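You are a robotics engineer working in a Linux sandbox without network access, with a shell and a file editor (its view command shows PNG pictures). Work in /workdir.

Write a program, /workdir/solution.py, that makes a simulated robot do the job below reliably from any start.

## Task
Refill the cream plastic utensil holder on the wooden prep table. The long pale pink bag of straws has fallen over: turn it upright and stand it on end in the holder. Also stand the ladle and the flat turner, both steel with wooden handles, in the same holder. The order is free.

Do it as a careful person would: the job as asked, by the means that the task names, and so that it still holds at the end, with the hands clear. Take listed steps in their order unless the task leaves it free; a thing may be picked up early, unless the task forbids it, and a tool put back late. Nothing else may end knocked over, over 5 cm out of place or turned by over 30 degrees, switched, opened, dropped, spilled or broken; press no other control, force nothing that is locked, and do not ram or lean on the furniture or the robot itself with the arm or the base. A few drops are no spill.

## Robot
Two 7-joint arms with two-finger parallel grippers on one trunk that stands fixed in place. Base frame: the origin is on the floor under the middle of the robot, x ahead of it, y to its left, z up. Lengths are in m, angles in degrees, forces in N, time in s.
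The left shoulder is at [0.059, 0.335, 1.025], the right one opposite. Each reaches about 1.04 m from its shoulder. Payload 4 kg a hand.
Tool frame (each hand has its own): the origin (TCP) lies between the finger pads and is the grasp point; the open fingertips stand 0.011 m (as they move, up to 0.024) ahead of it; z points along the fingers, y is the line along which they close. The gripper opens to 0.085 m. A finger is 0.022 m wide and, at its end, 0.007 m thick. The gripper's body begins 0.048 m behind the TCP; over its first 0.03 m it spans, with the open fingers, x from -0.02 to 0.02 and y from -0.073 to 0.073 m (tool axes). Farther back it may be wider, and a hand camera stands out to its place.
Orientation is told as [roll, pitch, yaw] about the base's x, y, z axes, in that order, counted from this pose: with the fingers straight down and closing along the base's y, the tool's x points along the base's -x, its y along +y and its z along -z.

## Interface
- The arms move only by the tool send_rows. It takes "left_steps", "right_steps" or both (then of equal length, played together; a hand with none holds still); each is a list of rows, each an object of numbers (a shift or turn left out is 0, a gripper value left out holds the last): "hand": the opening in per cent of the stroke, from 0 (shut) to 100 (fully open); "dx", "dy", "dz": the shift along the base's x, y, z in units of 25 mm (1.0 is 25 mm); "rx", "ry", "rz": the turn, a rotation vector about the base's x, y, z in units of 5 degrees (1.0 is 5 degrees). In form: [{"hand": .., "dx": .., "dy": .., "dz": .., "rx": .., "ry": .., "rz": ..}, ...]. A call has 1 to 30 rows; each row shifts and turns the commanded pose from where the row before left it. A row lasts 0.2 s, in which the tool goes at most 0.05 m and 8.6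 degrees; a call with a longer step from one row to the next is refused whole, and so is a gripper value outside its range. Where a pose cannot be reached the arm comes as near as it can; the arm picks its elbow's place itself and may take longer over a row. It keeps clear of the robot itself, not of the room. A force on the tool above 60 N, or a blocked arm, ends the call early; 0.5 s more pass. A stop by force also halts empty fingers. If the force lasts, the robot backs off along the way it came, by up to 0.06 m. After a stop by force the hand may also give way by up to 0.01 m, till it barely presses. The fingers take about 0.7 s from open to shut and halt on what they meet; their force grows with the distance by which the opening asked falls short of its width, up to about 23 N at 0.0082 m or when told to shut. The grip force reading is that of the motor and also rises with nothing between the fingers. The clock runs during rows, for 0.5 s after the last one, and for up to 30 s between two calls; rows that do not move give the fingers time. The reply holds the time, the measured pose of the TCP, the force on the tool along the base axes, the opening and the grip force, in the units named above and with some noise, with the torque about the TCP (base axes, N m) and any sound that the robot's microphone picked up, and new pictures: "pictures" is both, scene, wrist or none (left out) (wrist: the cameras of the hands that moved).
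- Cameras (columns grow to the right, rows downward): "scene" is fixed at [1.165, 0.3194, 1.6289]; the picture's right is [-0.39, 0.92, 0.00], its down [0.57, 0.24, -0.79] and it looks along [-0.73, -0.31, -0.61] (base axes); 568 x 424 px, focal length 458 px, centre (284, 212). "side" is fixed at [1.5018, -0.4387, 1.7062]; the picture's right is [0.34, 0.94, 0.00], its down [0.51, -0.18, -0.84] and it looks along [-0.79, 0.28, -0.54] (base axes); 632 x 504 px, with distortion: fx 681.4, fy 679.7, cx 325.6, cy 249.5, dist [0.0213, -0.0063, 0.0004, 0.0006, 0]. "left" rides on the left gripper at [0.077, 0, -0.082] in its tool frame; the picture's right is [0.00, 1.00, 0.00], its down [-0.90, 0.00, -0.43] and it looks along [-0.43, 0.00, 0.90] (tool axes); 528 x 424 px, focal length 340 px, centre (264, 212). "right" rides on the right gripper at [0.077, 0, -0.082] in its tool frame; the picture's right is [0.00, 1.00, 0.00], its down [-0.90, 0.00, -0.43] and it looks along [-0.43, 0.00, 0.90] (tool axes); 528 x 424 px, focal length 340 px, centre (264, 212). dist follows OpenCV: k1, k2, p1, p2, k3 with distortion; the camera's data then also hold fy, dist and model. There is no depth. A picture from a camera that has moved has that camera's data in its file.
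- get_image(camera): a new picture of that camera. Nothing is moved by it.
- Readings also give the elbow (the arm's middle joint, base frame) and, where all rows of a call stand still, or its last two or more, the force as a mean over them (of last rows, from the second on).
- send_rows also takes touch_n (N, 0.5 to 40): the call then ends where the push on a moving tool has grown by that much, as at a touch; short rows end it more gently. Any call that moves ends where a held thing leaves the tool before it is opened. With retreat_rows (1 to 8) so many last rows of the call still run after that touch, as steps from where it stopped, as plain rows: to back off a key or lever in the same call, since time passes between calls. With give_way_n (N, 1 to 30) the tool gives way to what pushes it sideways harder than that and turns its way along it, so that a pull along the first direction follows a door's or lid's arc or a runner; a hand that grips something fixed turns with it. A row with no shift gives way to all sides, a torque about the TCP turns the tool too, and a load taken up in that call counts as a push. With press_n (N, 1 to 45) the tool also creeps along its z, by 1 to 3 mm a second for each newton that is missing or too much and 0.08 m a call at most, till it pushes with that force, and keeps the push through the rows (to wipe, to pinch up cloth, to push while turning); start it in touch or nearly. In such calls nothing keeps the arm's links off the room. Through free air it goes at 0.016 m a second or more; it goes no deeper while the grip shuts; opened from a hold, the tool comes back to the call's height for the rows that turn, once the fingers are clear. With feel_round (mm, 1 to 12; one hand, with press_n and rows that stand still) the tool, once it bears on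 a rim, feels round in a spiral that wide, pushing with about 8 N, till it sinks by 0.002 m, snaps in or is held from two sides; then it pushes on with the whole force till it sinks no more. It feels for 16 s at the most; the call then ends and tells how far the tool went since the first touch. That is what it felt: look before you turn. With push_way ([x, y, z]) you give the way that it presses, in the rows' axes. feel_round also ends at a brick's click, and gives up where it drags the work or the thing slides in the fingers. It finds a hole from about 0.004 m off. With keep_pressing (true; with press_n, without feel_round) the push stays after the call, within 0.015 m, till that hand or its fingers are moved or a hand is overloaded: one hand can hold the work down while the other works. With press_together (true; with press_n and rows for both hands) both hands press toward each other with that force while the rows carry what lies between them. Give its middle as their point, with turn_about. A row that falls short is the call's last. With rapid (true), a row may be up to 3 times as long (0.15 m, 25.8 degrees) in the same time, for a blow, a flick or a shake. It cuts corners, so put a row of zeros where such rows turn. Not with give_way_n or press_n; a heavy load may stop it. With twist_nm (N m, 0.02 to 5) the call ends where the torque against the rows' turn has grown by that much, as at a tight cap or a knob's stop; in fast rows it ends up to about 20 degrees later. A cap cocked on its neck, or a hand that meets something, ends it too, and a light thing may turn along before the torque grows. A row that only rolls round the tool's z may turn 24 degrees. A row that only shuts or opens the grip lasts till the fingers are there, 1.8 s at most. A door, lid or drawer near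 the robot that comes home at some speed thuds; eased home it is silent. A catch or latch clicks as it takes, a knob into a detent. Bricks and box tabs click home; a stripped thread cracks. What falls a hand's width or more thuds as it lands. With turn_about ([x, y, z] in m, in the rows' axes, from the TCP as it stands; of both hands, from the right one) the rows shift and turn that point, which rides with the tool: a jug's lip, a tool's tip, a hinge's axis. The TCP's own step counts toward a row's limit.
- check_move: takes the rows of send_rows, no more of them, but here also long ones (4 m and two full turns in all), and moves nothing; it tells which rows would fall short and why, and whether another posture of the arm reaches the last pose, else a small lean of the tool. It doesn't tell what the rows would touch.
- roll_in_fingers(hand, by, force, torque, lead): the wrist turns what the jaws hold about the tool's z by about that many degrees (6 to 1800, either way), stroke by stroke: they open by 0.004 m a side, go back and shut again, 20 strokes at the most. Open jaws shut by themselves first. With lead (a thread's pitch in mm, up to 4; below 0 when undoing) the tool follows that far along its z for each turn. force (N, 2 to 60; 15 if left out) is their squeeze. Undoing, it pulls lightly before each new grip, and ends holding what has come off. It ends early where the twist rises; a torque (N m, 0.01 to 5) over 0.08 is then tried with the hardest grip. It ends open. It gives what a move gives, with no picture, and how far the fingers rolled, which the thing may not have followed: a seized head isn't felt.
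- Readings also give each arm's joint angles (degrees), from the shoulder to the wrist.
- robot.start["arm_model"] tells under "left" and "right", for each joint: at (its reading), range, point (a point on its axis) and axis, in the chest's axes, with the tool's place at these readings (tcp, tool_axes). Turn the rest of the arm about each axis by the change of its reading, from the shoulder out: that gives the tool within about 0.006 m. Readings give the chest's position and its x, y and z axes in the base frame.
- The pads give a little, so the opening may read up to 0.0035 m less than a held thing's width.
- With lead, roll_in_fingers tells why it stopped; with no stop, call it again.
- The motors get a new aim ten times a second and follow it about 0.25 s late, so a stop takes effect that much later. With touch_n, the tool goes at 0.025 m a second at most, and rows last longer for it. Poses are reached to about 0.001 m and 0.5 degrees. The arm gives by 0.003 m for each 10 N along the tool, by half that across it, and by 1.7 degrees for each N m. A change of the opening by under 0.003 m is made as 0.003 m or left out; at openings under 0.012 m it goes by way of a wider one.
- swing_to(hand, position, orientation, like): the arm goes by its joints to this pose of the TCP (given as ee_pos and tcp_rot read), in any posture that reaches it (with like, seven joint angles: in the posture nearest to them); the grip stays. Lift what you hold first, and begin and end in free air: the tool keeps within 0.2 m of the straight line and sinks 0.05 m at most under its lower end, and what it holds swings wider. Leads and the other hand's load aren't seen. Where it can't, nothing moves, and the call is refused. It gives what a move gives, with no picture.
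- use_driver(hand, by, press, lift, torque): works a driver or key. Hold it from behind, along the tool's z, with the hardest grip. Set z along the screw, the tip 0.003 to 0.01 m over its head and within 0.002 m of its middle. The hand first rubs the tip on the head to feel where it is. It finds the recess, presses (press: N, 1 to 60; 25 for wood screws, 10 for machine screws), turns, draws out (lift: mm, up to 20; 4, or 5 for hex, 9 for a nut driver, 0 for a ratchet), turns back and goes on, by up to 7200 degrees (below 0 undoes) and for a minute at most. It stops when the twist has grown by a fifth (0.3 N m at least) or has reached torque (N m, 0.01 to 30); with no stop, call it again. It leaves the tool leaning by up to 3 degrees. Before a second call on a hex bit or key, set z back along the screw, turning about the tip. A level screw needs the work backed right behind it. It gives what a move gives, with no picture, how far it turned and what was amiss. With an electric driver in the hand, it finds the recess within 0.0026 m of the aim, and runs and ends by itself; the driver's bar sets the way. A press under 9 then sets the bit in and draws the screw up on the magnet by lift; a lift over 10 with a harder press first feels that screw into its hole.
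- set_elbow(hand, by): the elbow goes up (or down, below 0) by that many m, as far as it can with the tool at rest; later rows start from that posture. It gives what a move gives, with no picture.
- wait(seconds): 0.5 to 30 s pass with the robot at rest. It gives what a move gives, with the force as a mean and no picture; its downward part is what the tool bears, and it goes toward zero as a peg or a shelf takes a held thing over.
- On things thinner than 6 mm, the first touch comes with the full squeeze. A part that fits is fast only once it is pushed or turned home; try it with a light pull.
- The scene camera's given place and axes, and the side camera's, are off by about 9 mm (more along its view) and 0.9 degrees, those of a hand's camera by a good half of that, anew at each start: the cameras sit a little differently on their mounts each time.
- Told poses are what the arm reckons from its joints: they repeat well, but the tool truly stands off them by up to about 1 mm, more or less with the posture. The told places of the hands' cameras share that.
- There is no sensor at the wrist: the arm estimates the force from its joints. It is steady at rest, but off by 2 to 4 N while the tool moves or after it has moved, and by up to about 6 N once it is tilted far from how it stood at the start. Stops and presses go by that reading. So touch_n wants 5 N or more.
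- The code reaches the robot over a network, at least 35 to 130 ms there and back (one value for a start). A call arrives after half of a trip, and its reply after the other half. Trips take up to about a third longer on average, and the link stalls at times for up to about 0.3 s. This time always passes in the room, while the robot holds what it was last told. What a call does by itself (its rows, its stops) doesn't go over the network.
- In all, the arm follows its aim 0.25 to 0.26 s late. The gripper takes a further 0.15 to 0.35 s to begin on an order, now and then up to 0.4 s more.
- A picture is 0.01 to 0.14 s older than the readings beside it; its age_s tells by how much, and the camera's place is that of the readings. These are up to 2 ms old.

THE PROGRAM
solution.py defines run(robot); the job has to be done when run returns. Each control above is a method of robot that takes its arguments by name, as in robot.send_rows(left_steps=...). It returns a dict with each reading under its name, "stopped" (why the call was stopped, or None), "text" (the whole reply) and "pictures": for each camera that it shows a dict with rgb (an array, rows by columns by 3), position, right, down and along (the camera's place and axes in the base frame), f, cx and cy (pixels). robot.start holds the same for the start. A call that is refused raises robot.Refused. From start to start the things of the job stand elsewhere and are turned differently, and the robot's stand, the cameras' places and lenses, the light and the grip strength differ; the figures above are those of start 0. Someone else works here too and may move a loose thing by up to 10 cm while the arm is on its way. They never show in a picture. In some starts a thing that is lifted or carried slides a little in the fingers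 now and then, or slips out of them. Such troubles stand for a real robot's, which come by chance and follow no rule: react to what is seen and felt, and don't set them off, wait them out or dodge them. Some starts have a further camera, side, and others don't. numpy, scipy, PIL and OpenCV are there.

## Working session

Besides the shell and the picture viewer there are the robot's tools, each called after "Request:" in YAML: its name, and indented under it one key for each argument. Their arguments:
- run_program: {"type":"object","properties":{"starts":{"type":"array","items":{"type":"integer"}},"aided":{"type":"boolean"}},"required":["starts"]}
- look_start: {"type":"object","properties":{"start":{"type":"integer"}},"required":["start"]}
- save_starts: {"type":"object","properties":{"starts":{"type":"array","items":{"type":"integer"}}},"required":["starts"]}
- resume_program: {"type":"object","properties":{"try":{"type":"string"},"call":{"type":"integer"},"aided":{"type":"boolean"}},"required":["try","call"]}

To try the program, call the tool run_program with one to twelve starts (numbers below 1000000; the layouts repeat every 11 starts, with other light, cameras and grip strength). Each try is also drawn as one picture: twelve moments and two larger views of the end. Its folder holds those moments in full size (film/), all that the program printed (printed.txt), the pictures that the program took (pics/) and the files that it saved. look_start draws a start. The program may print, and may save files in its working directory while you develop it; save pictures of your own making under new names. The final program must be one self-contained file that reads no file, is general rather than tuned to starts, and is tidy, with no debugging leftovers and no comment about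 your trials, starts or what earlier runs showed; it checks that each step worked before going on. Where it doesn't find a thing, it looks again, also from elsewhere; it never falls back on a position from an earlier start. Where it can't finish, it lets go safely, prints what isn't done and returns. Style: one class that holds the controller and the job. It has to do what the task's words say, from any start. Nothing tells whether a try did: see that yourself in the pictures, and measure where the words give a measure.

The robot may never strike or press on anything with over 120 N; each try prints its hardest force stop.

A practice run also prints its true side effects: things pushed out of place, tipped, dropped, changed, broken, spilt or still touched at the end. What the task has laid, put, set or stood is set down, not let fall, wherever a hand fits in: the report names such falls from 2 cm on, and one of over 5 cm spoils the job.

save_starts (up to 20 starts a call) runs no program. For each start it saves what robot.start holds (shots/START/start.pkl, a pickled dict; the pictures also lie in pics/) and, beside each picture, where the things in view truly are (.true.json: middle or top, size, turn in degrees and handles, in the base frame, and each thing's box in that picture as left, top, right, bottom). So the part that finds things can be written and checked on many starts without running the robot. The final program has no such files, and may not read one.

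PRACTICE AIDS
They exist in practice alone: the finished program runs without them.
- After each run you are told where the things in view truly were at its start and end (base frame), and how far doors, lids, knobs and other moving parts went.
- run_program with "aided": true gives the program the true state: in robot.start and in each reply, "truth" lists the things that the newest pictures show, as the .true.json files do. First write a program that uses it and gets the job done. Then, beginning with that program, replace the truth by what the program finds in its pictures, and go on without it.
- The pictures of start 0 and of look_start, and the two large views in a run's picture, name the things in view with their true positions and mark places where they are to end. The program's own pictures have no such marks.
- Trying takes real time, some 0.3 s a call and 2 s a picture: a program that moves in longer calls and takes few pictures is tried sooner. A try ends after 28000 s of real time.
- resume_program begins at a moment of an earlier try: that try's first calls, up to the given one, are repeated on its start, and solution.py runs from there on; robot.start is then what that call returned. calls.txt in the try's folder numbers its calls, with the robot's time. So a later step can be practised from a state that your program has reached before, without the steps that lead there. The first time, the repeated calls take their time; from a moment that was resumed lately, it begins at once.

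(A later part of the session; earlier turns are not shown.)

```bash
cd /workdir/dev; mkdir -p v7; cp p0_head.py p1_move.py p2_see.py p3_plan.py p4_job.py v7/; cat p0_head.py p1_move.py
```

```text
"""Refill the utensil holder: stand the bag of straws, the ladle and the turner in it.

Poses are 4x4 matrices in the base frame. A thing's own frame has its origin at the end it is to
stand on, z toward its other end, x out of its flat face and y across its width. The holder's
frame lies in the middle of its underside, with x along its length.
"""
import itertools

import cv2
import numpy as np
from scipy import ndimage, optimize, spatial
from scipy.spatial.transform import Rotation, Slerp

X, Y, Z = np.eye(3)
HANDS = ("left", "right")
OTHER = {"left": "right", "right": "left"}
FINGERS_DOWN = np.diag([-1.0, 1.0, -1.0])
STROKE = 0.085
TIPS = 0.024 * Z
EMPTY = 0.0008
TOUCH = 6
CELL = 0.0025
WAYPOINTS = 12
MOVED = 0.01
TRIES = 14
WOOD_RED = 0.22


def box(x, y, z):
    """Corners of the box that spans the three ranges."""
    return np.array(list(itertools.product(x, y, z)), float)


def ring(radius, x, z):
    """A circle in the plane of a thing's flat face, at the given x and round the given z."""
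    angle = np.linspace(0, 2 * np.pi, 20, endpoint=False)
    return np.c_[np.full(20, x), radius * np.cos(angle), z + radius * np.sin(angle)]


def rounded(half_x, half_y, radius, z):
    """A level rectangle with rounded corners."""
    angle = np.radians([90 * k + a for k in range(4) for a in (0.1, 30, 60, 89.9)])
    way = np.c_[np.cos(angle), np.sin(angle)]
    return np.c_[np.sign(way) * [half_x - radius, half_y - radius] + radius * way, np.full(16, z)]


def handle(top):
    """A utensil's wooden handle, which ends at the given z."""
    return np.concatenate([rounded(0.0038, 0.0088, 0.0035, z) for z in (top - HANDLE_LENGTH, top)])


USUAL_TABLE_HEIGHT = 0.78
RIM, FLOOR = 0.21, 0.004
OUTER, INNER = np.array([0.075, 0.05]), np.array([0.071, 0.046])
LENGTH = {"bag": 0.19, "ladle": 0.284, "turner": 0.30}
HANDLE_LENGTH = 0.1
UTENSILS = ("ladle", "turner")
LYING_FACES = (("turner", 1), ("ladle", 1), ("ladle", -1))

# Each thing as a list of convex parts. A utensil's parts are its handle, shaft and head.
PARTS = {
    "holder": [np.r_[rounded(*OUTER, 0.008, 0), rounded(*OUTER, 0.008, RIM)],
               rounded(*INNER, 0.004, RIM)],
    "bag": [np.r_[box((-0.016, 0.016), (-0.028, 0.028), (0, 0.11)),
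                  box((-0.011, 0.011), (-0.023, 0.023), (0.19,))]],
    "ladle": [handle(0.284),
              box((-0.001, 0.001), (-0.004, 0.004), (0.064, 0.184)),
              np.r_[ring(0.034, 0.022, 0.034), ring(0.028, 0.007, 0.034),
                    ring(0.012, -0.004, 0.034)]],
    "turner": [handle(0.3),
               box((-0.001, 0.001), (-0.004, 0.004), (0.074, 0.2)),
               box((-0.003, -0.001), (-0.033, 0.033), (0, 0.074))],
}


def unit(vector):
    return vector / np.linalg.norm(vector, axis=-1, keepdims=True)


def shift(vector):
    pose = np.eye(4)
    pose[:3, 3] = vector
    return pose


def turn(axis, degrees, about=(0, 0, 0)):
    """The motion that turns about an axis through a point."""
    pose = np.eye(4)
    pose[:3, :3] = Rotation.from_rotvec(np.radians(degrees) * unit(axis)).as_matrix()
    pose[:3, 3] = about - pose[:3, :3] @ about
    return pose


def frame(origin, z, x):
    """The pose with the given origin and z, and its x as near to the given one as can be."""
    z = unit(z)
    x = unit(x - z * (x @ z))
    pose = shift(origin)
    pose[:3, :3] = np.c_[x, np.cross(z, x), z]
    return pose


def level(degrees):
    return np.array([np.cos(np.radians(degrees)), np.sin(np.radians(degrees)), 0])


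def bearing(vector):
    return np.degrees(np.arctan2(vector[1], vector[0]))


def place(pose, points):
    return points @ pose[:3, :3].T + pose[:3, 3]


def raised(pose, height):
    return shift(height * Z) @ pose


def between(start, end):
    """The pose of one frame as seen from another."""
    return np.linalg.inv(start) @ end


def difference(start, end):
    """The shift and the rotation vector that lead from one pose to another."""
    spin = Rotation.from_matrix(end[:3, :3] @ start[:3, :3].T).as_rotvec()
    return end[:3, 3] - start[:3, 3], spin


def apart(start, end):
    """How far two poses differ, a radian counting as 0.15 m."""
    move, spin = difference(start, end)
    return np.linalg.norm(move) + 0.15 * np.linalg.norm(spin)


def blend(start, end, share):
    move, spin = difference(start, end)
    pose = shift(start[:3, 3] + share * move)
    pose[:3, :3] = Rotation.from_rotvec(share * spin).as_matrix() @ start[:3, :3]
    return pose


def project(view, points):
    """Pixel positions of base-frame points; those behind the camera land far outside."""
    local = (points - view["pose"][:3, 3]) @ view["pose"][:3, :3]
    pixels = view["centre"] + view["f"] * local[..., :2] / np.maximum(local[..., 2:], 1e-3)
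    return np.clip(pixels, -20000, 20000).astype(np.float32)


def sample(image, pixels):
    """The image's values at a 2-d array of pixel positions, zero outside it."""
    return cv2.remap(image, pixels.astype(np.float32), None, cv2.INTER_LINEAR)


def ahead_of(view, points):
    """How far points lie beyond the nearest plane at which a camera sees anything."""
    return (points - view["pose"][:3, 3]) @ view["pose"][:3, 2] - 0.02


def silhouette(view, points):
    """The mask of the points' convex hull in a view, leaving out its part behind the camera."""
    mask, depth = np.zeros(view["rgb"].shape[:2], np.uint8), ahead_of(view, points)
    front, back = depth > 0, depth <= 0
    if front.any():
        share = depth[front, None] / (depth[front, None] - depth[back])
        cuts = points[front, None] + share[..., None] * (points[back] - points[front, None])
        pixels = project(view, np.r_[points[front], cuts.reshape(-1, 3)])
        cv2.fillConvexPoly(mask, cv2.convexHull(np.int32(pixels * 8)), 1, shift=3)
    return mask


def fingertip(opening):
    """How far the fingertips stand ahead of the TCP; they swing forward as they shut."""
    return min(0.024, np.sqrt(0.0572 ** 2 - (opening / 2 - 0.005) ** 2) - 0.032)


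def headroom(tilt):
    """How far the shut fingertips stand below the hand's body when it is tilted."""
    return 0.069 * np.cos(np.radians(tilt)) - 0.02 * np.sin(np.radians(tilt))


def gripper_boxes(opening):
    """Boxes round a hand, as (low corner, high corner) in the tool frame."""
    half, tip = opening / 2, fingertip(opening)
    spans = [(-0.011, 0.011, half + 0.013, tip - 0.036, tip),
             (-0.018, 0.018, half + 0.021, tip - 0.044, tip - 0.036),
             (-0.020, 0.020, 0.8 * half + 0.037, -0.045, tip - 0.044),
             (-0.020, 0.020, 0.4 * half + 0.058, -0.098, -0.045),
             (-0.036, 0.036, 0.038, -0.310, -0.078),
             (-0.055, -0.03, 0.022, -0.128, -0.080),
             (0.0300, 0.099, 0.022, -0.132, -0.076),
             (0.0300, 0.086, 0.046, -0.172, -0.138)]
    return np.array([[(x0, -y, z0), (x1, y, z1)] for x0, x1, y, z0, z1 in spans])


def clearance(tool, opening, points):
    """The distance from a hand to the nearest of the points, up to 0.1 m."""
    local = place(np.linalg.inv(tool), points)
    local = local[(np.abs(local - [0, 0, -0.14]) < [0.2, 0.18, 0.27]).all(1), None]
    low, high = gripper_boxes(opening).transpose(1, 0, 2)
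    outside = np.maximum(low - local, local - high)
    gaps = np.linalg.norm(np.maximum(outside, 0), axis=2) + np.minimum(outside.max(2), 0)
    return gaps.min(initial=0.1)


def surface(parts):
    """Points along the edges of convex parts."""
    points = [np.linspace(a, b, 2 + int(np.linalg.norm(a - b) / 0.008))
              for part in parts for face in part[spatial.ConvexHull(part).simplices]
              for a, b in itertools.combinations(face, 2)]
    points = np.concatenate(points)
    return points[np.unique(np.rint(points / 0.006), axis=0, return_index=True)[1]]


def detours(start, route, body, shoulder):
    """Variants of a route, each with a cost.

    They turn sooner or later, bend toward the shoulder, and keep the body's lowest point up.
    """
    shares = np.linspace(0, 1, WAYPOINTS + 1)[1:]
    inward = np.sin(np.pi * shares)[:, None] * unit((shoulder - route[:, :3, 3]) * [1, 1, 0])
    spins = Slerp([0, *shares], Rotation.from_matrix([start[:3, :3], *route[:, :3, :3]]))
    first, last = (place(pose, body)[:, 2].min() for pose in (start, route[-1]))
    ramps = np.minimum(first + 0.4 * shares, last + 0.4 * (1 - shares))
    summits = ((min(first, last) - 0.1, 0.04), (max(first, last), 0), (max(first, last) + 0.06, 0.06))
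    for haste in (1, 0.65, 1.5):
        turned = route.copy()
        turned[:, :3, :3] = spins(shares ** haste).as_matrix()
        lowest = (turned[:, 2, :3] @ body.T).min(1) + turned[:, 2, 3]
        for (summit, toll), pull in itertools.product(summits, (0, 0.07, 0.14)):
            poses = turned.copy()
            poses[:, :3, 3] += pull * inward + np.outer((ramps.clip(None, summit) - lowest).clip(0), Z)
            yield poses, toll + pull + 0.04 * (haste != 1)


def distance_field(obstacles):
    """A function that tells, to about a centimetre, how far points are from the obstacles."""
    def index(points):
        cells = np.rint((points - [0.1, -0.9, 0.7]) / 0.01).astype(int).clip(0, np.array(free.shape) - 1)
        return tuple(np.moveaxis(cells, -1, 0))

    free = np.ones((90, 180, 55), bool)
    free[index(obstacles)] = False
    field = ndimage.distance_transform_edt(free, 0.01)
    return lambda points: field[index(points)]


SURFACE = {name: surface(PARTS[name]) for name in LENGTH}
SURFACE["holder"] = np.concatenate([
    np.linspace(a, b, 2 + int(np.linalg.norm(a - b) / 0.008)) for z in np.linspace(0, RIM, 11)
    for a, b in zip(rounded(*OUTER, 0.008, z), np.roll(rounded(*OUTER, 0.008, z), 1, 0))])
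HAND_CORNERS = np.concatenate([box(*span.T) for span in (*gripper_boxes(STROKE), gripper_boxes(0)[0])])
CAMERA_MOUNT = frame((0.077, 0, -0.082), np.array([-0.43, 0, 0.903]), Y)
# Midway between those corners of the open fingers that the hand's camera sees nearest together.
FINGER_GAP = np.array([-0.011, 0, 0.008])
# The way from the middle of the ladle's bowl, on whose rim it rolls, to its centre of mass.
LADLE_POISE = unit(np.array([-0.018, 0, 0.1]))

# How far the fingers open to take a thing, how they close on it, and how high the hand goes.
APPROACH = {"bag": STROKE, "ladle": 0.045, "turner": 0.045}
GRIP_WIDTH = {"bag": (EMPTY, 0.03), "handle": (0.014, 0.022), "shaft": (0.004, 0.012)}
HOVER = 0.25
ENTRY = RIM + 0.035
CLEAR, LEAVE = 0.05, 0.13

# Pinched by its top, the soft bag hangs like this in the tool frame once the hand is tilted.
BAG_GRIP = turn(Y, -40) @ frame(0.171 * Z, -Z, -X)
# The hand's least, usual and greatest tilt with the bag. It lets go at the least.
LEAST_TILT, USUAL_TILT, MOST_TILT = 12, 35, 41
# How far past the holder's middle the bag's foot is to stand, and swings with each degree of tilt.
BAG_SPOT, BAG_SWING = 0.025, 0.0005
DEEPEST = 0.014

# The left hand's tour over the table as (position, yaw, pitch); the right hand mirrors it.
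TOUR = [((0.45, 0.38, 1.18), 30, 0), ((0.52, 0.20, 1.15), 90, 0), ((0.56, 0.30, 1.17), 170, 15),
        ((0.50, 0.22, 1.17), 250, 0), ((0.47, 0.19, 1.17), 195, -8)]
REST = [-12, 14, -8, 66, 2, 100, 150]


class Refill:
    """Finds the things, plans and makes the arms' moves, and sees the job through."""

    def __init__(self, robot):
        self.robot = robot
        self.now = dict(robot.start)
        self.arms = {hand: {key: np.array(value) for key, value in model.items()}
                     for hand, model in robot.start["arm_model"].items()}
        self.mount_error = {camera: np.eye(4) for camera in (*HANDS, "scene")}
        self.table = USUAL_TABLE_HEIGHT
        self.cells = np.mgrid[0.25:0.9:CELL, -0.8:0.8:CELL, :1].reshape(3, -1, 640).transpose(1, 2, 0)
        self.table_edge = None
        self.clutter = np.empty((0, 3))
        self.holder = None
        self.lying = {}
        self.inside = {}
        self.straws = np.empty((0, 3))
        self.order = list(LENGTH)
        self.standing = set()
        self.grasps_tried = []
        self.blocked = []
        self.holding = None
        self.trail = []
        self.log = []  # DEV
        self.began = __import__("time").time()  # DEV

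    def trace(self, *words):  # DEV
        print("%.0f" % self.now["clock"], *[np.round(w, 3) if isinstance(w, (float, np.floating, np.ndarray)) else w for w in words])  # DEV
#DEV
    # ---------------------------------------------------------------- moving

    def pose(self, hand):
        pose = shift(self.now[hand + "_ee_pos"])
        angles = Rotation.from_euler("xyz", self.now[hand + "_tcp_rot"], degrees=True)
        pose[:3, :3] = angles.as_matrix() @ FINGERS_DOWN
        return pose

    def joints(self, hand):
        return np.array(self.now[hand + "_joint angles"], float)

    def opening(self, hand):
        return self.now[hand + "_opening"]

    def rows(self, hand, poses):
        """The rows that lead a hand from where it is through the poses."""
        rows = []
        for start, end in zip([self.pose(hand), *poses], poses):
            move, spin = difference(start, end)
            values = np.r_[move / 0.025, np.degrees(spin) / 5].tolist()
            rows.append(dict(zip(("dx", "dy", "dz", "rx", "ry", "rz"), values)))
        return rows

    def in_reach(self, hand, poses):
        reply = self.robot.check_move(**{hand + "_steps": self.rows(hand, list(poses))})
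        if "fall short" in reply["text"]: self.trace("short", reply["text"])  # DEV
        return "fall short" not in reply["text"]

    def play(self, paths, pace, opening=None, **options):
        """Lead each hand through its poses in even steps. Returns why it was stopped, or None."""
        steps = {}
        for hand, poses in paths.items():
            poses = [self.pose(hand), *poses]
            run = np.cumsum([0] + [max(np.linalg.norm(move) / 0.05, np.linalg.norm(spin) / 0.15, 1e-6)
                                   for move, spin in map(difference, poses, poses[1:])])
            marks = np.linspace(0, run[-1], int(run[-1] / pace) + 2)[1:]
            legs = np.clip(np.searchsorted(run, marks), 1, len(run) - 1)
            steps[hand] = [blend(poses[i - 1], poses[i], (mark - run[i - 1]) / (run[i] - run[i - 1]))
                           for i, mark in zip(legs, marks)]
        count = max(map(len, steps.values())) + 1
        for first in range(0, count, 30):
            rows = {hand + "_steps": self.rows(hand, (poses + poses[-1:] * count)[:count][first:][:30])
                    for hand, poses in steps.items()}
            if opening is not None:
                for hand_rows in rows.values():
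                    hand_rows[0]["hand"] = 100 * opening / STROKE
            self.now.update(self.robot.send_rows(**rows, **options))
            if self.now["stopped"]:
                self.trace("stopped", self.now["stopped"][:110])  # DEV
                return self.now["stopped"]
        return None

    def move(self, hand, poses, pace=0.85, opening=None):
        """Move through free air; anything but a clean arrival is an error."""
        if not self.in_reach(hand, poses):
            raise RuntimeError("the arm cannot go the planned way")
        if self.holding:
            self.trail += [self.pose(hand), *poses[:-1]]
        stopped = self.play({hand: poses}, pace, opening)
        self.trace("  moved", hand, self.pose(hand)[:3, 3], self.joints(hand).round(), self.opening(hand))  # DEV
        if stopped or np.linalg.norm(difference(self.pose(hand), poses[-1])[0]) > 0.01:
            raise RuntimeError(stopped or "the hand fell short")

    def feel(self, hand, pose):
        """Move slowly to a pose. Returns how far from it a touch has stopped the hand."""
        for force in (TOUCH, TOUCH + 2, TOUCH + 2):
            before = self.pose(hand)
            stopped = self.play({hand: [pose]}, 0.1, touch_n=force)
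            if not stopped or np.linalg.norm(difference(before, self.pose(hand))[0]) < 0.004:
                break
            if np.linalg.norm(difference(self.pose(hand), pose)[0]) < 0.02:
                break
        self.trace("  felt", hand, self.pose(hand)[:3, 3], difference(self.pose(hand), pose)[0], self.now[hand + "_force"])  # DEV
        return np.linalg.norm(difference(self.pose(hand), pose)[0])

    def grip(self, hand, opening):
        self.now.update(self.robot.send_rows(**{hand + "_steps": [{"hand": 100 * opening / STROKE}]}))
        self.trace("  grip", hand, opening, self.opening(hand), self.now[hand + "_grasp_force"])  # DEV

    @staticmethod
    def tour_pose(hand, position, yaw, pitch):
        pose = turn(Z, yaw, position) @ frame(position, -Z, -X) @ turn(Y, pitch)
        mirror = np.diag([1, 1 if hand == "left" else -1, 1, 1])
        return mirror @ pose @ mirror

    def rise(self, hand, height):
        """Lift a hand straight up to a height above the table, unless it is there already."""
        pose = self.pose(hand)
        if pose[2, 3] < self.table + height - 0.02:
            self.play({hand: [raised(pose, self.table + height - pose[2, 3])]}, 0.85)

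    def travel(self, hand, goals, keep_off=()):
        """Take an empty hand to the best of some (pose, cost) where it is clear of given points."""
        other = spatial.cKDTree(self.way_so_far(OTHER[hand])["swept"])
        avoided = spatial.cKDTree(np.array([*other.data, *keep_off]))
        options = [([goal], cost, {}) for goal, cost in goals
                   if avoided.query(place(goal, np.outer([0, -0.1, -0.2, -0.3], Z)))[0].min() > 0.18]
        for way in self.extend([self.way_so_far(hand)], lambda _: options):
            if apart(self.pose(hand), way["end"]) < 0.02:
                return True
            if (other.query(way["swept"][6:])[0].min() > 0.15 and avoided.query(way["swept"][-6:])[0].min() > 0.17
                    and self.in_reach(hand, way["legs"][0])):
                return not self.play({hand: way["legs"][0]}, 0.85, STROKE)
        return False

    def rest(self):
        """Bring the empty hands to their own sides, with the arms in their most relaxed posture."""
        for hand in HANDS:
            self.rise(hand, 0.36)
        for hand in sorted(HANDS, key=lambda hand: -abs(self.pose(hand)[1, 3])):
            goal = self.tour_pose(hand, *TOUR[0])
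            if not self.travel(hand, [(goal, 0)]) or np.abs(self.joints(hand) - REST).max() > 35:
                self.rise(hand, 0.36 if apart(self.pose(hand), goal) < 0.03 else 0.46)
                angles = Rotation.from_matrix(goal[:3, :3] @ FINGERS_DOWN).as_euler("xyz", True)
                self.now.update(self.robot.swing_to(hand=hand, position=goal[:3, 3].tolist(),
                                                    orientation=angles.tolist(), like=REST))
            if self.opening(hand) < STROKE - 0.003:
                self.grip(hand, STROKE)

    # ---------------------------------------------------------------- the arms' reach

    def chain(self, hand, joints):
        """For rows of joint angles: a point on each axis, the axes, and the tool's pose."""
        arm = self.arms[hand]
        spin = np.tile(np.eye(3), (len(joints), 1, 1))
        offset = np.array(self.robot.start["chest position"])
        points, axes = [], []
        for angle, point, axis in zip(np.radians(joints - arm["at"]).T, arm["point"], unit(arm["axis"])):
            points.append(spin @ point + offset)
            axes.append(spin @ axis)
            spin = spin @ Rotation.from_rotvec(np.outer(angle, axis)).as_matrix()
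            offset = points[-1] - spin @ point
        tool = np.tile(np.eye(4), (len(joints), 1, 1))
        tool[:, :3, :3], tool[:, :3, 3] = spin @ arm["tool_axes"].T, spin @ arm["tcp"] + offset
        return np.stack(points, 1), np.stack(axes, 1), tool

    def reach_step(self, hand, joints, targets, wish=0):
        """The change of the joints, nearest to the wished one, that takes the tool to the targets.

        Also returns how far the tool is from them now.
        """
        points, axes, tool = self.chain(hand, joints)
        twist = Rotation.from_matrix(targets[:, :3, :3] @ tool[:, :3, :3].transpose(0, 2, 1))
        error = np.c_[(targets - tool)[:, :3, 3], 0.3 * twist.as_rotvec()]
        slopes = np.concatenate([np.cross(axes, tool[:, None, :3, 3] - points), 0.3 * axes], 2)
        gram = slopes.transpose(0, 2, 1) @ slopes + 1e-4 * np.eye(6)
        wish = np.radians(wish + 0 * joints)[..., None]
        change = wish + slopes @ np.linalg.solve(gram, error[..., None] - slopes.transpose(0, 2, 1) @ wish)
        return np.degrees(change[..., 0]), np.linalg.norm(error, axis=1)

    def postures(self, hand, joints, goals, roll_first):
        """For each row of joint angles, the nearest posture that reaches its goal, or comes near it.

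        With roll_first, the last joint begins by taking up the turn about the tool's own axis.
        """
        low, high = self.arms[hand]["range"].T
        _, axes, tool = self.chain(hand, joints)
        spin = Rotation.from_matrix(goals[:, :3, :3] @ tool[:, :3, :3].transpose(0, 2, 1)).as_quat()
        end = joints.copy()
        end[:, 6] += roll_first * 2 * np.degrees(np.arctan2((spin[:, :3] * axes[:, 6]).sum(1), spin[:, 3]))
        for _ in range(25):
            change = self.reach_step(hand, end, goals, 0.3 * (joints - end) * (np.arange(7) < 6))[0]
            end += change * np.minimum(1, 20 / np.abs(change).max(1, keepdims=True).clip(1))
            end[:, 6] = (end[:, 6] + 180) % 360 - 180
            end[:, :6] = end[:, :6].clip(low[:6], high[:6])
        return end

    def skeleton(self, hand, joints):
        """For rows of joint angles: six points from the elbow to the TCP."""
        points, _, tool = self.chain(hand, joints)
        elbow, wrist, tcp = points[:, 3], points[:, 5], tool[:, :3, 3]
        return np.stack([elbow, (elbow + wrist) / 2, wrist, (2 * wrist + tcp) / 3,
                         (wrist + 2 * tcp) / 3, tcp], 1)

    def follow(self, hand, joints, paths):
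        """Foresee how an arm tracks each of many paths, moving its joints as little as it can.

        Returns the last joint angles, a cost for the strain on the way (infinite where the arm
        fails or comes near the trunk or the table) and the points that the arm sweeps.
        """
        low, high = self.arms[hand]["range"].T
        strain, swept = np.zeros(len(paths)), []
        for targets in paths.transpose(1, 0, 2, 3):
            for share in (1 / 3, 1 / 2, 1, 1, 1):
                change, miss = self.reach_step(hand, joints, targets)
                joints = np.clip(joints + share * change, low, high)
            spare = np.minimum(joints - low, high - joints)
            room = np.minimum(spare.min(1), (joints[:, 3] - low[3]) / 2)
            arm = self.skeleton(hand, joints)
            sound = ((miss < 0.003) & (room > 3) & (arm[:, :3, 2].min(1) > self.table + 0.25)
                     & (np.linalg.norm(arm[..., :2], axis=2).min(1) > 0.11))
            cost = np.maximum(0, 1 - room / 20) ** 2 + 3 * np.maximum(0, self.table + 0.45 - arm[:, 0, 2])
            strain = np.maximum(strain, np.where(sound, cost, np.inf))
            swept.append(arm)
        return joints, strain, np.concatenate(swept, 1)

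    def way_so_far(self, hand):
        """The empty way, which begins and ends where the hand is."""
        return {"hand": hand, "end": self.pose(hand), "joints": self.joints(hand), "legs": [],
                "swept": self.skeleton(hand, self.joints(hand)[None])[0], "cost": 0}

    def extend(self, ways, options, held=None):
        """Lengthen ways of one hand by a leg that the arm can follow and that touches nothing.

        options(way) lists (poses, cost, notes): the hand travels to the first of the poses and
        then passes straight through the others. Returns the best few new ways, cheapest first.
        """
        trials = [dict(way, **notes, start=way["end"], poses=np.array(poses), cost=way["cost"] + cost)
                  for way in ways for poses, cost, notes in options(way)]
        if not trials:
            return []
        hand, joints = ways[0]["hand"], np.array([trial["joints"] for trial in trials])
        straight = np.array([trial["poses"] for trial in trials])
        ends = np.array([self.postures(hand, joints, straight[:, 0], roll) for roll in (False, True)])
        effort = np.abs(ends - joints).max(2) / 600
        outlook = effort + [self.follow(hand, end, straight)[1] for end in ends]
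        better = outlook.argmin(0), np.arange(len(trials))
        ends, effort, outlook = ends[better], effort[better], outlook[better] + [way["cost"] for way in trials]
        candidates = []
        for i in np.argsort(outlook)[:min(16, np.isfinite(outlook).sum())]:
            route = self.chain(hand, np.linspace(joints[i], ends[i], WAYPOINTS + 1)[1:])[2]
            route[-1] = straight[i, 0]
            trial = trials[i]
            trial["body"] = np.r_[HAND_CORNERS, place(trial["grip"], SURFACE[held][::3])] if held else HAND_CORNERS
            for poses, toll in detours(trial["start"], route, trial["body"], self.arms[hand]["point"][1]):
                candidates.append((i, np.r_[poses, straight[i, 1:]], trial["cost"] + effort[i] + toll))
        if not candidates:
            return []
        origins, paths, costs = map(np.array, zip(*candidates))
        ends, strain, swept = self.follow(hand, joints[origins], paths)
        if held:
            grips = np.array([trials[i]["grip"] for i in origins])
            costs = costs + self.harm_of_drop(held, paths @ grips[:, None])
        distance = distance_field(self.obstacles(held))
        best = {}
        for k in np.argsort(costs + strain)[:np.isfinite(strain).sum()]:
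            way = trials[origins[k]]
            if origins[k] not in best and self.is_clear(way, paths[k, :WAYPOINTS], distance):
                best[origins[k]] = dict(way, end=paths[k, -1], joints=ends[k], cost=costs[k] + strain[k],
                                        legs=way["legs"] + [paths[k]], swept=np.r_[way["swept"], swept[k]])
        if held and getattr(self, "diag", 0): print(*[(hand, trials[i].get("shape"), round(bearing(straight[i, 0, :3, 2])), round(outlook[i], 2), int(np.isfinite(strain[origins == i]).sum()), round(best[i]["cost"], 2) if i in best else None, joints[i].round()) for i in dict.fromkeys(origins)], sep="\n")  # DEV
        return list(best.values())

    def harm_of_drop(self, name, paths):
        """For rows of a held thing's poses, a cost for passing over the floor or over other things."""
        middles = (paths @ [0, 0, LENGTH[name] / 2, 1])[..., :2]
        costs = 1.5 * ~self.over_table(middles, 0.02)
        if len(self.clutter):
            costs = costs + 0.7 * (spatial.cKDTree(self.clutter[:, :2]).query(middles)[0] < 0.03)
        return costs.mean(1) + 0.2 * costs.max(1)

    @staticmethod
    def is_clear(way, route, distance):
        """Whether the hand, and what it holds, keep their distance from the obstacles on a route."""
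        points = np.array([place(pose, way["body"]) for pose in (way["start"], *route)])
        gaps = distance(np.concatenate([points, (points[1:] + points[:-1]) / 2])).min(1)
        return gaps.min() >= min(0.025, gaps[0], gaps[WAYPOINTS])
```

```bash
cd /workdir/dev; cat p2_see.py
```

```text
    # ---------------------------------------------------------------- pictures

    def look(self, camera):
        reply = self.robot.get_image(camera=camera)
        self.log.append(dict(cam=camera, pic=reply["pictures"][camera], truth=reply.get("truth"), holder=self.holder, by=__import__("sys")._getframe(1).f_code.co_name, holding=self.holding, st={k: v for k, v in self.now.items() if k not in ("pictures", "text")}))  # DEV
        return self.make_view(camera, reply["pictures"][camera])

    def make_view(self, camera, picture):
        """A picture with its camera's corrected pose and the maps that the finders use."""
        told = shift(picture["position"])
        told[:3, :3] = np.c_[picture["right"], picture["down"], picture["along"]]
        view = {"camera": camera, "rgb": picture["rgb"], "pose": told @ self.mount_error[camera],
                "f": picture["f"], "centre": np.array([picture["cx"], picture["cy"]]) - 0.5}
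        view["clear"] = np.float32(self.hands_in(view) == 0)
        logs = np.log(cv2.GaussianBlur(np.float32(picture["rgb"]), (0, 0), 0.8) + 8)
        light, red, blue = logs[..., 1], logs[..., 0] - logs[..., 1], logs[..., 2] - logs[..., 1]
        view["colour"] = np.dstack([light, 2 * red, 2 * blue])
        view["edges"] = self.edge_tensor(view["colour"])
        lit, blown = (light > np.log(60)) & (red < 0.6), logs[..., 0] > np.log(255)
        wood = lit & ((red > 0.1) | blown) & (red + blue < 0.05) & (blue < -0.15)
        tint = np.median(np.r_[red[wood & ~blown], np.full(2000, WOOD_RED)]) - WOOD_RED
        pink = lit & (red - tint > 0.04) & (blue > -0.13 - 0.4 * (red - 0.2).clip(0)) & (red - tint + blue > 0.06)
        view["wood"] = np.float32(wood)
        view["pink"] = cv2.morphologyEx(np.float32(pink), cv2.MORPH_OPEN, np.ones((5, 5)))
        view["pale"] = np.float32(pink | (blown & (blue > -0.05)))
        view["grey"] = np.float32(lit * np.clip((0.4 - np.abs(red - blue)) / 0.25, 0, 1))
        darker, redder, bluer = (channel - np.median(channel[wood] if wood.any() else channel)
                                 for channel in (-light, red, blue))
        strange = ((darker > 0.9) | (redder > 0.3) | ((darker > 0.5) & (redder < 0.03))
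                   | ((redder < -0.07) & ((darker > 0.15) | (bluer < 0))))
        view["clutter"] = cv2.morphologyEx(np.float32(strange), cv2.MORPH_CLOSE, np.ones((9, 9)))
        return view

    def hands_in(self, view):
        """The mask of what the two hands hide in a view."""
        mask = np.zeros(view["rgb"].shape[:2], np.uint8)
        for hand in HANDS:
            if hand == view["camera"]:
                half, tip = self.opening(hand) / 2, fingertip(self.opening(hand))
                finger = np.r_[box((-0.012, 0.012), (half, half + 0.014), (tip, tip - 0.04)),
                               box((-0.02, 0.02), (half, half + 0.035), (tip - 0.04,)),
                               box((-0.02, 0.02), (0.005, 0.075), (-0.06,))]
                tool = view["pose"] @ np.linalg.inv(CAMERA_MOUNT @ self.mount_error[hand])
                parts = [place(tool, finger * [1, side, 1]) for side in (1, -1)]
            else:
                parts = [place(self.pose(hand), box(*span.T)) for span in gripper_boxes(self.opening(hand))]
            for part in parts:
                mask |= silhouette(view, part)
        return cv2.dilate(mask, np.ones((9, 9)))

    @staticmethod
    def edge_tensor(colour):
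        """The products (xx, xy, yy) of the colour gradients, summed over the channels."""
        across = cv2.Sobel(colour, cv2.CV_32F, 1, 0, scale=1 / 8)
        down = cv2.Sobel(colour, cv2.CV_32F, 0, 1, scale=1 / 8)
        return np.dstack([(across ** 2).sum(2), (across * down).sum(2), (down ** 2).sum(2)])

    def calibrate(self, hand, views):
        """Find how the camera sits on its mount from features that several views share."""
        sift, features = cv2.SIFT_create(contrastThreshold=0.015), []
        for view in views:
            mask = cv2.erode(np.uint8(view["clear"]), np.ones((31, 31)))
            spots, codes = sift.detectAndCompute(cv2.cvtColor(view["rgb"], cv2.COLOR_RGB2GRAY), mask)
            rays = (np.array([spot.pt for spot in spots]) - view["centre"]) / view["f"]
            features.append((np.c_[rays, np.ones(len(rays))], codes))
        matches = [(i, j, features[i][0][best.queryIdx], features[j][0][best.trainIdx])
                   for i, j in itertools.combinations(range(len(views)), 2)
                   for best, second in cv2.BFMatcher().knnMatch(features[i][1], features[j][1], k=2)
                   if best.distance < 0.75 * second.distance]
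        first, second, rays_first, rays_second = map(np.array, zip(*matches))
        poses = np.array([view["pose"] for view in views])

        def error_pose(values):
            pose = shift(values[:3])
            pose[:3, :3] = Rotation.from_rotvec(values[3:]).as_matrix()
            return pose

        def misses(values):
            true = poses @ error_pose(values)
            one = np.einsum("nij,nj->ni", true[first, :3, :3], rays_first)
            other = np.einsum("nij,nj->ni", true[second, :3, :3], rays_second)
            baseline = true[second, :3, 3] - true[first, :3, 3]
            normals = np.c_[np.cross(baseline, one), np.cross(baseline, other)]
            return views[0]["f"] * (normals[:, :3] * other).sum(1) / np.linalg.norm(normals, axis=1)

        values = np.zeros(6)
        for pixels in (5, 2, 0.7, 0.4):
            keep = np.abs(misses(values)) < 5 * pixels
            values = optimize.least_squares(lambda v: np.r_[misses(v)[keep], 50 * v], values,
                                            loss="cauchy", f_scale=pixels, x_scale=0.01).x
        camera = CAMERA_MOUNT @ error_pose(values)
        camera = shift(self.camera_advance(hand, views, camera) * Z) @ camera
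        self.mount_error[hand] = between(CAMERA_MOUNT, camera)
        for view in views:
            view["pose"] = view["pose"] @ self.mount_error[hand]

    def camera_advance(self, hand, views, camera):
        """How much nearer to the fingertips a camera sits than its pose on the hand says.

        The fingers are what stays dark in all the views, and the gap between them is known.
        """
        column, row = np.int32(project(dict(views[0], pose=camera), FINGER_GAP))
        dark = np.max([view["rgb"][row - 25:row + 25, :, 1] for view in views], 0).min(0) < 70
        pixels = max(1, dark[column:].argmax() + dark[:column][::-1].argmax())
        expected = (FINGER_GAP - camera[:3, 3]) @ camera[:3, 2]
        advance = (expected - views[0]["f"] * self.opening(hand) / pixels) / camera[2, 2]
        self.trace("advance", hand, advance * 1000)  # DEV
        return advance if abs(advance) < 0.012 else 0

    def align_scene_camera(self):
        """Shift the fixed camera so that it sees the holder where the hand cameras found it."""
        view = self.look("scene")
        right, down = view["pose"][:3, :2].T
        starts = [shift(a * right + b * down) @ self.holder
                  for a, b in itertools.product(np.linspace(-0.03, 0.03, 7), repeat=2)]
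        support, seen = self.best_fit([view], "holder", starts, lambda _: self.shifts(right, down))
        offset = view["pose"][:3, :3].T @ (self.holder[:3, 3] - seen[:3, 3])
        self.trace("scene", support, offset)  # DEV
        self.mount_error["scene"] = self.mount_error["scene"] @ shift(offset)

    @staticmethod
    def without(view, parts):
        """The view with some convex parts masked."""
        hidden = np.zeros(view["clear"].shape, np.uint8)
        for part in parts:
            hidden |= silhouette(view, part)
        return dict(view, clear=view["clear"] * (cv2.dilate(hidden, np.ones((5, 5))) == 0))

    def without_holder(self, view):
        return self.without(view, [place(self.holder, PARTS["holder"][0])])

    def in_sight(self, view, points):
        """Which of the points are outside the holder, or to be seen through its mouth."""
        local = place(np.linalg.inv(self.holder), points)
        rays = between(self.holder, view["pose"])[:3, 3] - local
        at_rim = local + rays * (RIM - local[..., 2:]) / np.maximum(rays[..., 2:], 1e-3)
        within = (np.abs(local) < [*OUTER, RIM]).all(-1)
        return ~within | (np.abs(at_rim[..., :2]) < INNER - 0.002).all(-1)

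    def from_above(self, views, height, read):
        """The mean of what read(view, pixels) gives over a level plane, and the views per cell."""
        cells = self.cells + (self.table + height) * Z
        total, count = 0, 0
        for view in views:
            pixels = project(view, cells)
            seen = cv2.erode(np.float32(sample(view["clear"], pixels) > 0.99), np.ones((3, 3)))
            total = total + np.atleast_3d(read(view, pixels)) * seen[..., None]
            count = count + seen
        return total / np.maximum(count, 1)[..., None], count

    def sweep(self, views, height, edges, tones, yaws):
        """The best few places (spot, yaw) for a flat pattern of edges and grey or coloured spots.

        edges holds (x, y, bearing of the edge) and tones (x, y, weight of greyness).
        """
        def read(view, pixels):
            xx, xy, yy = cv2.split(self.edge_tensor(sample(view["colour"], pixels)))
            strength = xx + yy + 0.03 ** 2
            return np.dstack([(xx - yy) / strength, 2 * xy / strength, sample(view["grey"], pixels)])

        maps = cv2.split(cv2.GaussianBlur(self.from_above(views, height, read)[0], (0, 0), 0.7))
        half = int(np.hypot(*np.r_[edges, tones][:, :2].T).max() / CELL) + 2
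        best = np.full(maps[0].shape, -np.inf)
        best_yaw = np.zeros_like(best)
        for yaw in yaws:
            doubled = np.radians(2 * (edges[:, 2] + yaw))
            layers = ((edges, np.cos(doubled) / len(edges)), (edges, -np.sin(doubled) / len(edges)),
                      (tones, tones[:, 2]))
            score = 0
            for image, (spots, weights) in zip(maps, layers):
                kernel = np.zeros((2 * half + 1, 2 * half + 1), np.float32)
                index = np.rint(spots[:, :2] @ turn(Z, yaw)[:2, :2].T / CELL).astype(int) + half
                np.add.at(kernel, tuple(index.T), weights)
                score = score + cv2.filter2D(image, -1, kernel, borderType=cv2.BORDER_CONSTANT)
            best_yaw[score > best] = yaw
            best = np.maximum(best, score)
        peaks = np.argwhere(best == ndimage.maximum_filter(best, 9))
        peaks = peaks[np.argsort(-best[tuple(peaks.T)])[:5]]
        return [(self.cells[i, j] + self.table * Z, best_yaw[i, j]) for i, j in peaks]

    @staticmethod
    def outline(view, name, pose):
        """Points along the outline of each part of a thing, their image normals and their parts."""
        points, normals, owners = [], [], []
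        for index, part in enumerate(PARTS[name]):
            corners = place(pose, part)
            corners = corners[cv2.convexHull(project(view, corners), returnPoints=False)[:, 0]]
            loop = np.r_[corners, corners[:1]]
            run = np.r_[0, np.cumsum(np.linalg.norm(np.diff(loop, axis=0), axis=1))]
            stops = np.arange(0.002, run[-1] * (ahead_of(view, loop).min() > 0), 0.005)
            points.append(np.column_stack([np.interp(stops, run, axis) for axis in loop.T]))
            along = np.diff(project(view, loop), axis=0)[np.searchsorted(run, stops) - 1]
            normals.append(unit(along[:, ::-1] * [1, -1] + 1e-9))
            owners.append(np.full(len(stops), index))
        return np.concatenate(points), np.concatenate(normals), np.concatenate(owners)

    def fit_edges(self, views, name, pose, twists, reaches):
        """Pull a thing's outline onto the pictures' edges, moving it only by the given twists.

        A twist is (shift, rotation, point turned about). Returns the pose and, for each part, how
        many points of its outline lie on an edge and how many are visible.
        """
        for reach in reaches:
            offsets = np.arange(-reach, reach + 0.1, 0.5)
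            found = [np.empty((0, 3 + len(twists)))]
            for view in views:
                points, normals, owners = self.outline(view, name, pose)
                if not len(points):
                    continue
                pixels = project(view, points)
                probes = pixels[:, None] + offsets[:, None] * normals[:, None]
                nx, ny = normals.T
                tensor = sample(view["edges"], probes)
                across = (tensor * np.c_[nx * nx, 2 * nx * ny, ny * ny][:, None]).sum(2)
                edge = np.sqrt(np.maximum(2 * across - tensor[..., 0] - tensor[..., 2], 0))
                crest = (edge > np.roll(edge, 1, 1)) & (edge >= np.roll(edge, -1, 1))
                crest[:, [0, -1]] = False
                merit = crest * edge / (edge + 0.03) * np.exp(-(offsets / reach) ** 2)
                best = merit.argmax(1)
                strength = (crest * edge)[np.arange(len(best)), best]
                slopes = [((project(view, points + 1e-3 * (move + np.cross(spin, points - about)))
                            - pixels) * normals).sum(1) * 1e3 for move, spin, about in twists]
                seen = sample(view["clear"], probes).min(1) > 0.99
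                if name != "holder":
                    deep = np.abs(place(np.linalg.inv(self.holder), points)) < [*OUTER, RIM / 2]
                    seen &= self.in_sight(view, points) & ~deep.all(1)
                found.append(np.column_stack([offsets[best], strength, owners, *slopes])[seen])
            found = np.concatenate(found)
            miss, strength, owners, slopes = *found[:, :3].T, found[:, 3:]
            steps = np.zeros(len(twists))
            for _ in range(5):
                left = miss - slopes @ steps
                weight = strength ** 2 / (strength ** 2 + 0.02 ** 2) / (1 + (4 * left / reach) ** 2)
                steps = np.linalg.solve(slopes.T * weight @ slopes + 1e3 * np.eye(len(twists)),
                                        slopes.T * weight @ miss)
            for step, (move, spin, about) in zip(steps, twists):
                motion = turn(spin, np.degrees(step), about) if spin.any() else shift(step * move)
                pose = motion @ pose
        hit = (np.abs(left) < 1.3) & (strength > 0.012)
        return pose, np.array([(hit[owners == part].sum(), (owners == part).sum())
                               for part in range(len(PARTS[name]))])

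    def best_fit(self, views, name, starts, twists, credit=lambda pose: 1):
        """The best fit from any of the starting poses: how well the edges bear it out, and its pose."""
        def fitted(pose, reaches):
            pose, counts = self.fit_edges(views, name, pose, twists(pose), reaches)
            hits, seen = counts[counts[:, 1] >= min(12, counts[:, 1].max())].T
            shares = hits / np.maximum(seen, 20)
            return min(shares.mean(), 1.5 * shares.min(), hits.sum() / 40) * credit(pose), pose

        if len(starts) > 6:
            rough = sorted((fitted(pose, (8, 4, 2)) for pose in starts), key=lambda fit: -fit[0])
            starts = [pose for _, pose in rough[:6]]
        return max((fitted(pose, (10, 6, 4, 3, 2, 2)) for pose in starts), key=lambda fit: fit[0])

    @staticmethod
    def shifts(*ways):
        return [(way, 0 * way, 0 * way) for way in ways]

    def flat_twists(self, pose):
        """The ways in which a thing can move on the table."""
        return self.shifts(X, Y) + [(0 * Z, Z, place(pose, 0.15 * Z))]

    def free_twists(self, pose):
        """All the ways in which a thing can move."""
        return self.shifts(X, Y, Z) + [(0 * Z, axis, place(pose, 0.15 * Z)) for axis in (X, Y, Z)]

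    def pink_points(self, views, points):
        """Those of a grid of points that two views or more show as pink, and none as anything else."""
        points, pink, seen = points.reshape(len(points), -1, 3), 0, 0
        for view in views:
            pixels = project(view, points)
            clear = (sample(view["clear"], pixels) > 0.99) & self.in_sight(view, points)
            pink, seen = pink + clear * (sample(view["pink"], pixels) > 0.5), seen + clear
        return points[(pink == seen) & (pink >= 2)]

    # ---------------------------------------------------------------- finding things

    def find_holder(self, views):
        """Update the holder's pose, unless few views merely bear it out. Returns how far it has moved."""
        def credit(pose):
            return 1 if old is None else 1 - min(0.5, 4 * np.linalg.norm((pose - old)[:3, 3])) / len(views) ** 0.5

        old = self.holder
        support, pose = (0, None) if old is None else self.best_fit(views, "holder", [old], self.flat_twists)
        if support < 0.7:
            a, b = (OUTER + INNER) / 2
            edges = np.array([(x, y, 0) for x in np.linspace(-0.065, 0.065, 27) for y in (-b, b)]
                             + [(x, y, 90) for y in np.linspace(-0.04, 0.04, 17) for x in (-a, a)])
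            tones = np.array([(x, y, 0.3 / len(edges)) for x, y, _ in edges])
            starts = [frame(spot, Z, level(yaw))
                      for spot, yaw in self.sweep(views, RIM, edges, tones, range(0, 180, 5))]
            support, pose = max((support, pose), self.best_fit(views, "holder", starts, self.flat_twists, credit),
                                key=lambda fit: fit[0])
        self.trace("holder", support, pose[:3, 3], bearing(pose[:3, 0]))  # DEV
        if support < 0.4:
            raise RuntimeError("the holder is not to be seen")
        if old is not None and pose[:3, 0] @ old[:3, 0] < 0:
            pose = pose @ turn(Z, 180)
        moved = np.inf if old is None else apart(old, pose)
        if len(views) > 2 or moved > MOVED:
            self.holder = pose
        return moved

    def find_table(self, views):
        """Measure the table's height under the holder, and its outline."""
        self.holder = self.fit_edges(views, "holder", self.holder, self.shifts(X, Y, Z), (6, 3, 2))[0]
        self.table = self.holder[2, 3]
        wood, count = self.from_above(map(self.without_holder, views), 0,
                                      lambda view, pixels: sample(view["wood"], pixels))
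        top = self.cells[ndimage.binary_opening((wood[..., 0] > 0.7) & (count > 1), iterations=8)]
        corners = cv2.boxPoints(cv2.minAreaRect(np.float32(top[:, :2])))
        self.table_edge = spatial.ConvexHull(corners).equations
        self.trace("table", self.table)  # DEV

    def over_table(self, points, margin):
        return (points[..., :2] @ self.table_edge[:, :2].T + self.table_edge[:, 2]).max(-1) < -margin

    def utensil_fits(self, views, height):
        """Fits (support, pose, name) to whatever looks like a handle and shaft at a given height."""
        wood, shaft = np.linspace(0.005, 0.095, 19), np.linspace(-0.11, -0.005, 22)
        edges = np.array([(x, y, 0) for x in wood for y in (-0.009, 0.009)]
                         + [(x, y, 0) for x in shaft for y in (-0.004, 0.004)])
        tones = np.array([(x, 0, 1 / 44) for x in shaft] + [(x, 0, -1 / 76) for x in wood]
                         + [(x, y, -1 / 176) for x in shaft for y in (-0.012, 0.012)])
        places = self.sweep(views, height, edges, tones, range(0, 360, 4))
        for (spot, yaw), (name, face) in itertools.product(places, LYING_FACES):
            pose = frame(spot + (height - 0.001) * Z, level(yaw), face * Z)
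            pose = pose @ shift((HANDLE_LENGTH - LENGTH[name]) * Z)
            if face < 0:
                pose = pose @ turn(Y, 4.8, LENGTH[name] * Z)
            support, pose = self.best_fit(views, name, [pose], self.flat_twists)
            yield support, pose, name
            if 0.15 < support < 0.8:
                support, pose = self.best_fit(views, name, [pose], self.free_twists)
                if place(pose, SURFACE[name])[:, 2].min() > self.table - 0.005:
                    yield support - 0.08, pose, name

    def find_utensils(self, views, wanted):
        """The poses of the utensils that lie on the table, or on something low, by name."""
        views, fits, found = [self.without_holder(view) for view in views], [], {}
        for height in (0.005, 0.017, 0.03):
            if set(wanted) <= set(found):
                break
            fits, found = fits + list(self.utensil_fits(views, height)), {}
            for support, pose, name in sorted(fits, key=lambda fit: -fit[0]):
                taken = any(np.linalg.norm((pose - other)[:3, 3]) < 0.04 for other in found.values())
                if support > 0.55 and name not in found and not taken:
                    found[name] = pose
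                    self.trace(name, support, pose[2, 0], place(pose, LENGTH[name] / 2 * Z), bearing(-pose[:3, 2]))  # DEV
        return found

    def find_bag(self, views, guess=None):
        """The pose of the bag lying on the table, or None. Its empty, paler end is the top.

        With a guess, a part of the bag will do, and the guess stands in for a top that is hidden.
        """
        def read(view, pixels):
            pale = sample(view["pale"], pixels)
            pinkness = sample(view["colour"], pixels)[..., 1:].sum(2).clip(0)
            return np.dstack([pale, pale * (0.03 + pinkness), sample(view["pink"], pixels)])

        maps, count = self.from_above([self.without_holder(view) for view in views], 0.018, read)
        on_top, overhanging = (self.over_table(self.cells, margin) for margin in (0, -0.1))
        mask = ndimage.binary_closing(np.where(on_top, maps[..., 0], maps[..., 2] * overhanging) > 0.5)
        labels = ndimage.label(ndimage.binary_opening(mask, iterations=2))[0]
        shortest = 0.14 if guess is None else 0.06
        for label in np.argsort(-np.bincount(labels.ravel())[1:])[:5] + 1:
            spots = self.cells[labels == label] + (self.table + 0.015) * Z
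            along = np.linalg.svd(spots - spots.mean(0), full_matrices=False)[2][0]
            run = spots @ along
            low, high = np.percentile(run, [0.5, 99.5])
            fuller = np.average(run, weights=maps[labels == label][:, 1]) - (low + high) / 2
            if shortest < high - low < 0.23 and 0.025 < len(spots) * CELL ** 2 / (high - low) < 0.08:
                if (-fuller if guess is None else along @ guess[:3, 2]) < 0:
                    along, run, high = -along, -run, -low
                top = spots[run > high - 0.04].mean(0)
                top += (high + 0.012 - top @ along) * along
                around_top = np.linalg.norm((self.cells - top)[..., :2], axis=2) < 0.012
                if guess is not None and not count[around_top].all():
                    top += ((place(guess, LENGTH["bag"] * Z) - top) @ along) * along
                self.trace("bag", np.ptp(run), fuller, top - 0.095 * along, bearing(along))  # DEV
                return frame(top - LENGTH["bag"] * along, along, Z)
        return None

    def find_clutter(self, views):
        """Points that fill the other things on the table: what the views do not see through."""
        spots = self.cells[::4, ::4].reshape(-1, 3)
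        spots = spots[self.over_table(spots, 0.01)]
        points = spots[:, None] + (self.table + np.arange(0.01, 0.26, 0.02))[:, None] * Z
        hits, seen = 0, 0
        for view in map(self.without_holder, views):
            known = sum(silhouette(view, place(pose, part))
                        for name, pose in self.lying.items() for part in PARTS[name])
            clutter = view["clutter"] * (cv2.dilate(np.uint8(known + 0 * view["clear"]), np.ones((9, 9))) == 0)
            pixels = project(view, points)
            clear = sample(view["clear"], pixels) > 0.99
            hits, seen = hits + clear * (sample(clutter, pixels) > 0.5), seen + clear
        solid = (seen > 0) & (hits >= 0.75 * seen)
        solid &= (np.cumsum(~solid, axis=1) <= 3) & (solid & (seen >= 3)).any(1)[:, None]
        return points[np.cumsum(solid[:, ::-1], axis=1)[:, ::-1] > 0]

    def find_in_hand(self, views, name, hand, grip):
        """How a utensil sits in the fingers now: it may have slid or swung between the pads."""
        tool = self.pose(hand)
        pads, hinge = place(tool, 0.018 * Z), tool[:3, 1]

        def twists(pose):
            return self.shifts(pose[:3, 0], pose[:3, 2]) + [(0 * Z, hinge, pads)]

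        def credit(pose):
            return 1 - min(0.25, 5 * apart(tool @ grip, pose))

        support, pose = self.best_fit(views, name, [tool @ grip], twists)
        if support < 0.65:
            starts = [turn(hinge, angle, pads) @ tool @ grip @ shift(slide * Z)
                      for angle in range(-45, 46, 3) for slide in np.linspace(-0.03, 0.06, 7)]
            support, pose = max((support, pose), self.best_fit(views, name, starts, twists, credit),
                                key=lambda fit: fit[0])
        self.trace("in hand", name, support, between(tool @ grip, pose)[:3, 3], np.degrees(difference(tool @ grip, pose)[1] @ hinge))  # DEV
        return between(tool, pose) if support > 0.35 else None

    def find_foot(self, hand):
        """Where the foot of the hanging bag is, in each of three pairs of pictures.

        It stays near the hand's middle plane, so where the arm hides it from the fixed camera, the
        idle hand's view counts for two.
        """
        tool, cube = self.pose(hand), box(*[(-0.045, 0.045)] * 3)
        arm = self.skeleton(hand, self.joints(hand)[None])[0]
        links = [np.r_[arm[i] + cube, arm[i + 1] + cube] for i in range(3)]
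        grid = np.mgrid[-0.05:0.051:0.004, -0.12:0.121:0.003, -0.17:-0.12:0.005].transpose(1, 2, 3, 0)
        grid = place(frame(tool[:3, 3], Z, tool[:3, 1]), grid)
        pairs = [(self.look(OTHER[hand]), self.look("scene")) for _ in range(3)]
        clouds = [self.pink_points([side, side, self.without(scene, links)], grid) for side, scene in pairs]
        if min(map(len, clouds)) < 50:
            raise RuntimeError("the bag is not seen hanging from the hand")
        return np.array([cloud.mean(0) for cloud in clouds])

    def bag_goes_in(self, hand):
        """Whether the idle hand sees the held bag in the holder's mouth, and not before its walls."""
        view = self.look(OTHER[hand])
        whole, mouth = (silhouette(view, place(self.holder, part)) for part in PARTS["holder"])
        walls = whole > cv2.dilate(mouth, np.ones((9, 9)))
        self.trace("goes in", view["pink"][mouth > 0].mean(), view["pink"][walls].mean())  # DEV
        return view["pink"][mouth > 0].mean() > 0.04 and view["pink"][walls].mean() < 0.01

    def find_bag_inside(self, views):
        """Points in the holder's frame that fill the bag, as far as the views show it in there."""
        stems = [place(self.holder @ pose, part) for name, pose in self.inside.items()
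                 for part in PARTS[name][:2]]
        grid = np.mgrid[-0.068:0.069:0.004, -0.044:0.045:0.004, 0.03:0.2:0.006].transpose(1, 2, 3, 0)
        points = self.pink_points([self.without(view, stems) for view in views], place(self.holder, grid))
        return place(np.linalg.inv(self.holder), points)

    def find_utensil_inside(self, views, name):
        """A utensil's pose in the holder's frame if the views show it standing there, else None."""
        def twists(pose):
            top = place(pose, (LENGTH[name] - 0.04) * Z)
            return self.shifts(X, Y) + [(0 * Z, axis, top) for axis in (X, Y, pose[:3, 2])]

        def credit(pose):
            spots = place(pose, np.outer(LENGTH[name] - np.linspace(0.03, 0.095, 14), Z))[None]
            wood = [sample(view["wood"], pixels := project(view, spots))[
                (sample(view["clear"], pixels) > 0.99) & self.in_sight(view, spots)] for view in views]
            share = np.concatenate(wood).sum() / max(14, sum(map(len, wood)))
            return self.is_free(name, between(self.holder, pose)) * min(1, share / 0.9) ** 3

        def fitted(starts):
            support, pose = self.best_fit(views, name, self.holder @ np.array(starts), twists, credit)
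            return support, between(self.holder, pose)

        support, pose = fitted([self.inside[name]]) if name in self.inside else (-1, None)
        if support < 0.6:
            rim = SURFACE["holder"][SURFACE["holder"][:, 2] > RIM - 0.001][::2] * [0.88, 0.82, 1]
            feet = [np.array([x, y, FLOOR]) for x in (-0.035, 0, 0.035) for y in (-0.018, 0.018)]
            starts = [frame(foot, spot - foot, spot / [3, 1, np.inf]) for spot in rim for foot in feet]
            support, pose = max((support, pose), fitted(starts), key=lambda fit: fit[0])
        self.trace(name, "in holder", support, pose[:3, 3], pose[:3, 2])  # DEV
        return pose if support > 0.45 else None

    def is_free(self, name, pose):
        """Whether a utensil's pose is in the holder, and not that of the other one seen in there."""
        spot = place(pose, 0.25 * Z)
        return (np.abs(pose[:2, 3]) < INNER + 0.01).all() and all(
            np.linalg.norm(place(self.inside[other], 0.25 * Z) - spot) > 0.008
            for other in self.standing if other not in (name, "bag"))
```

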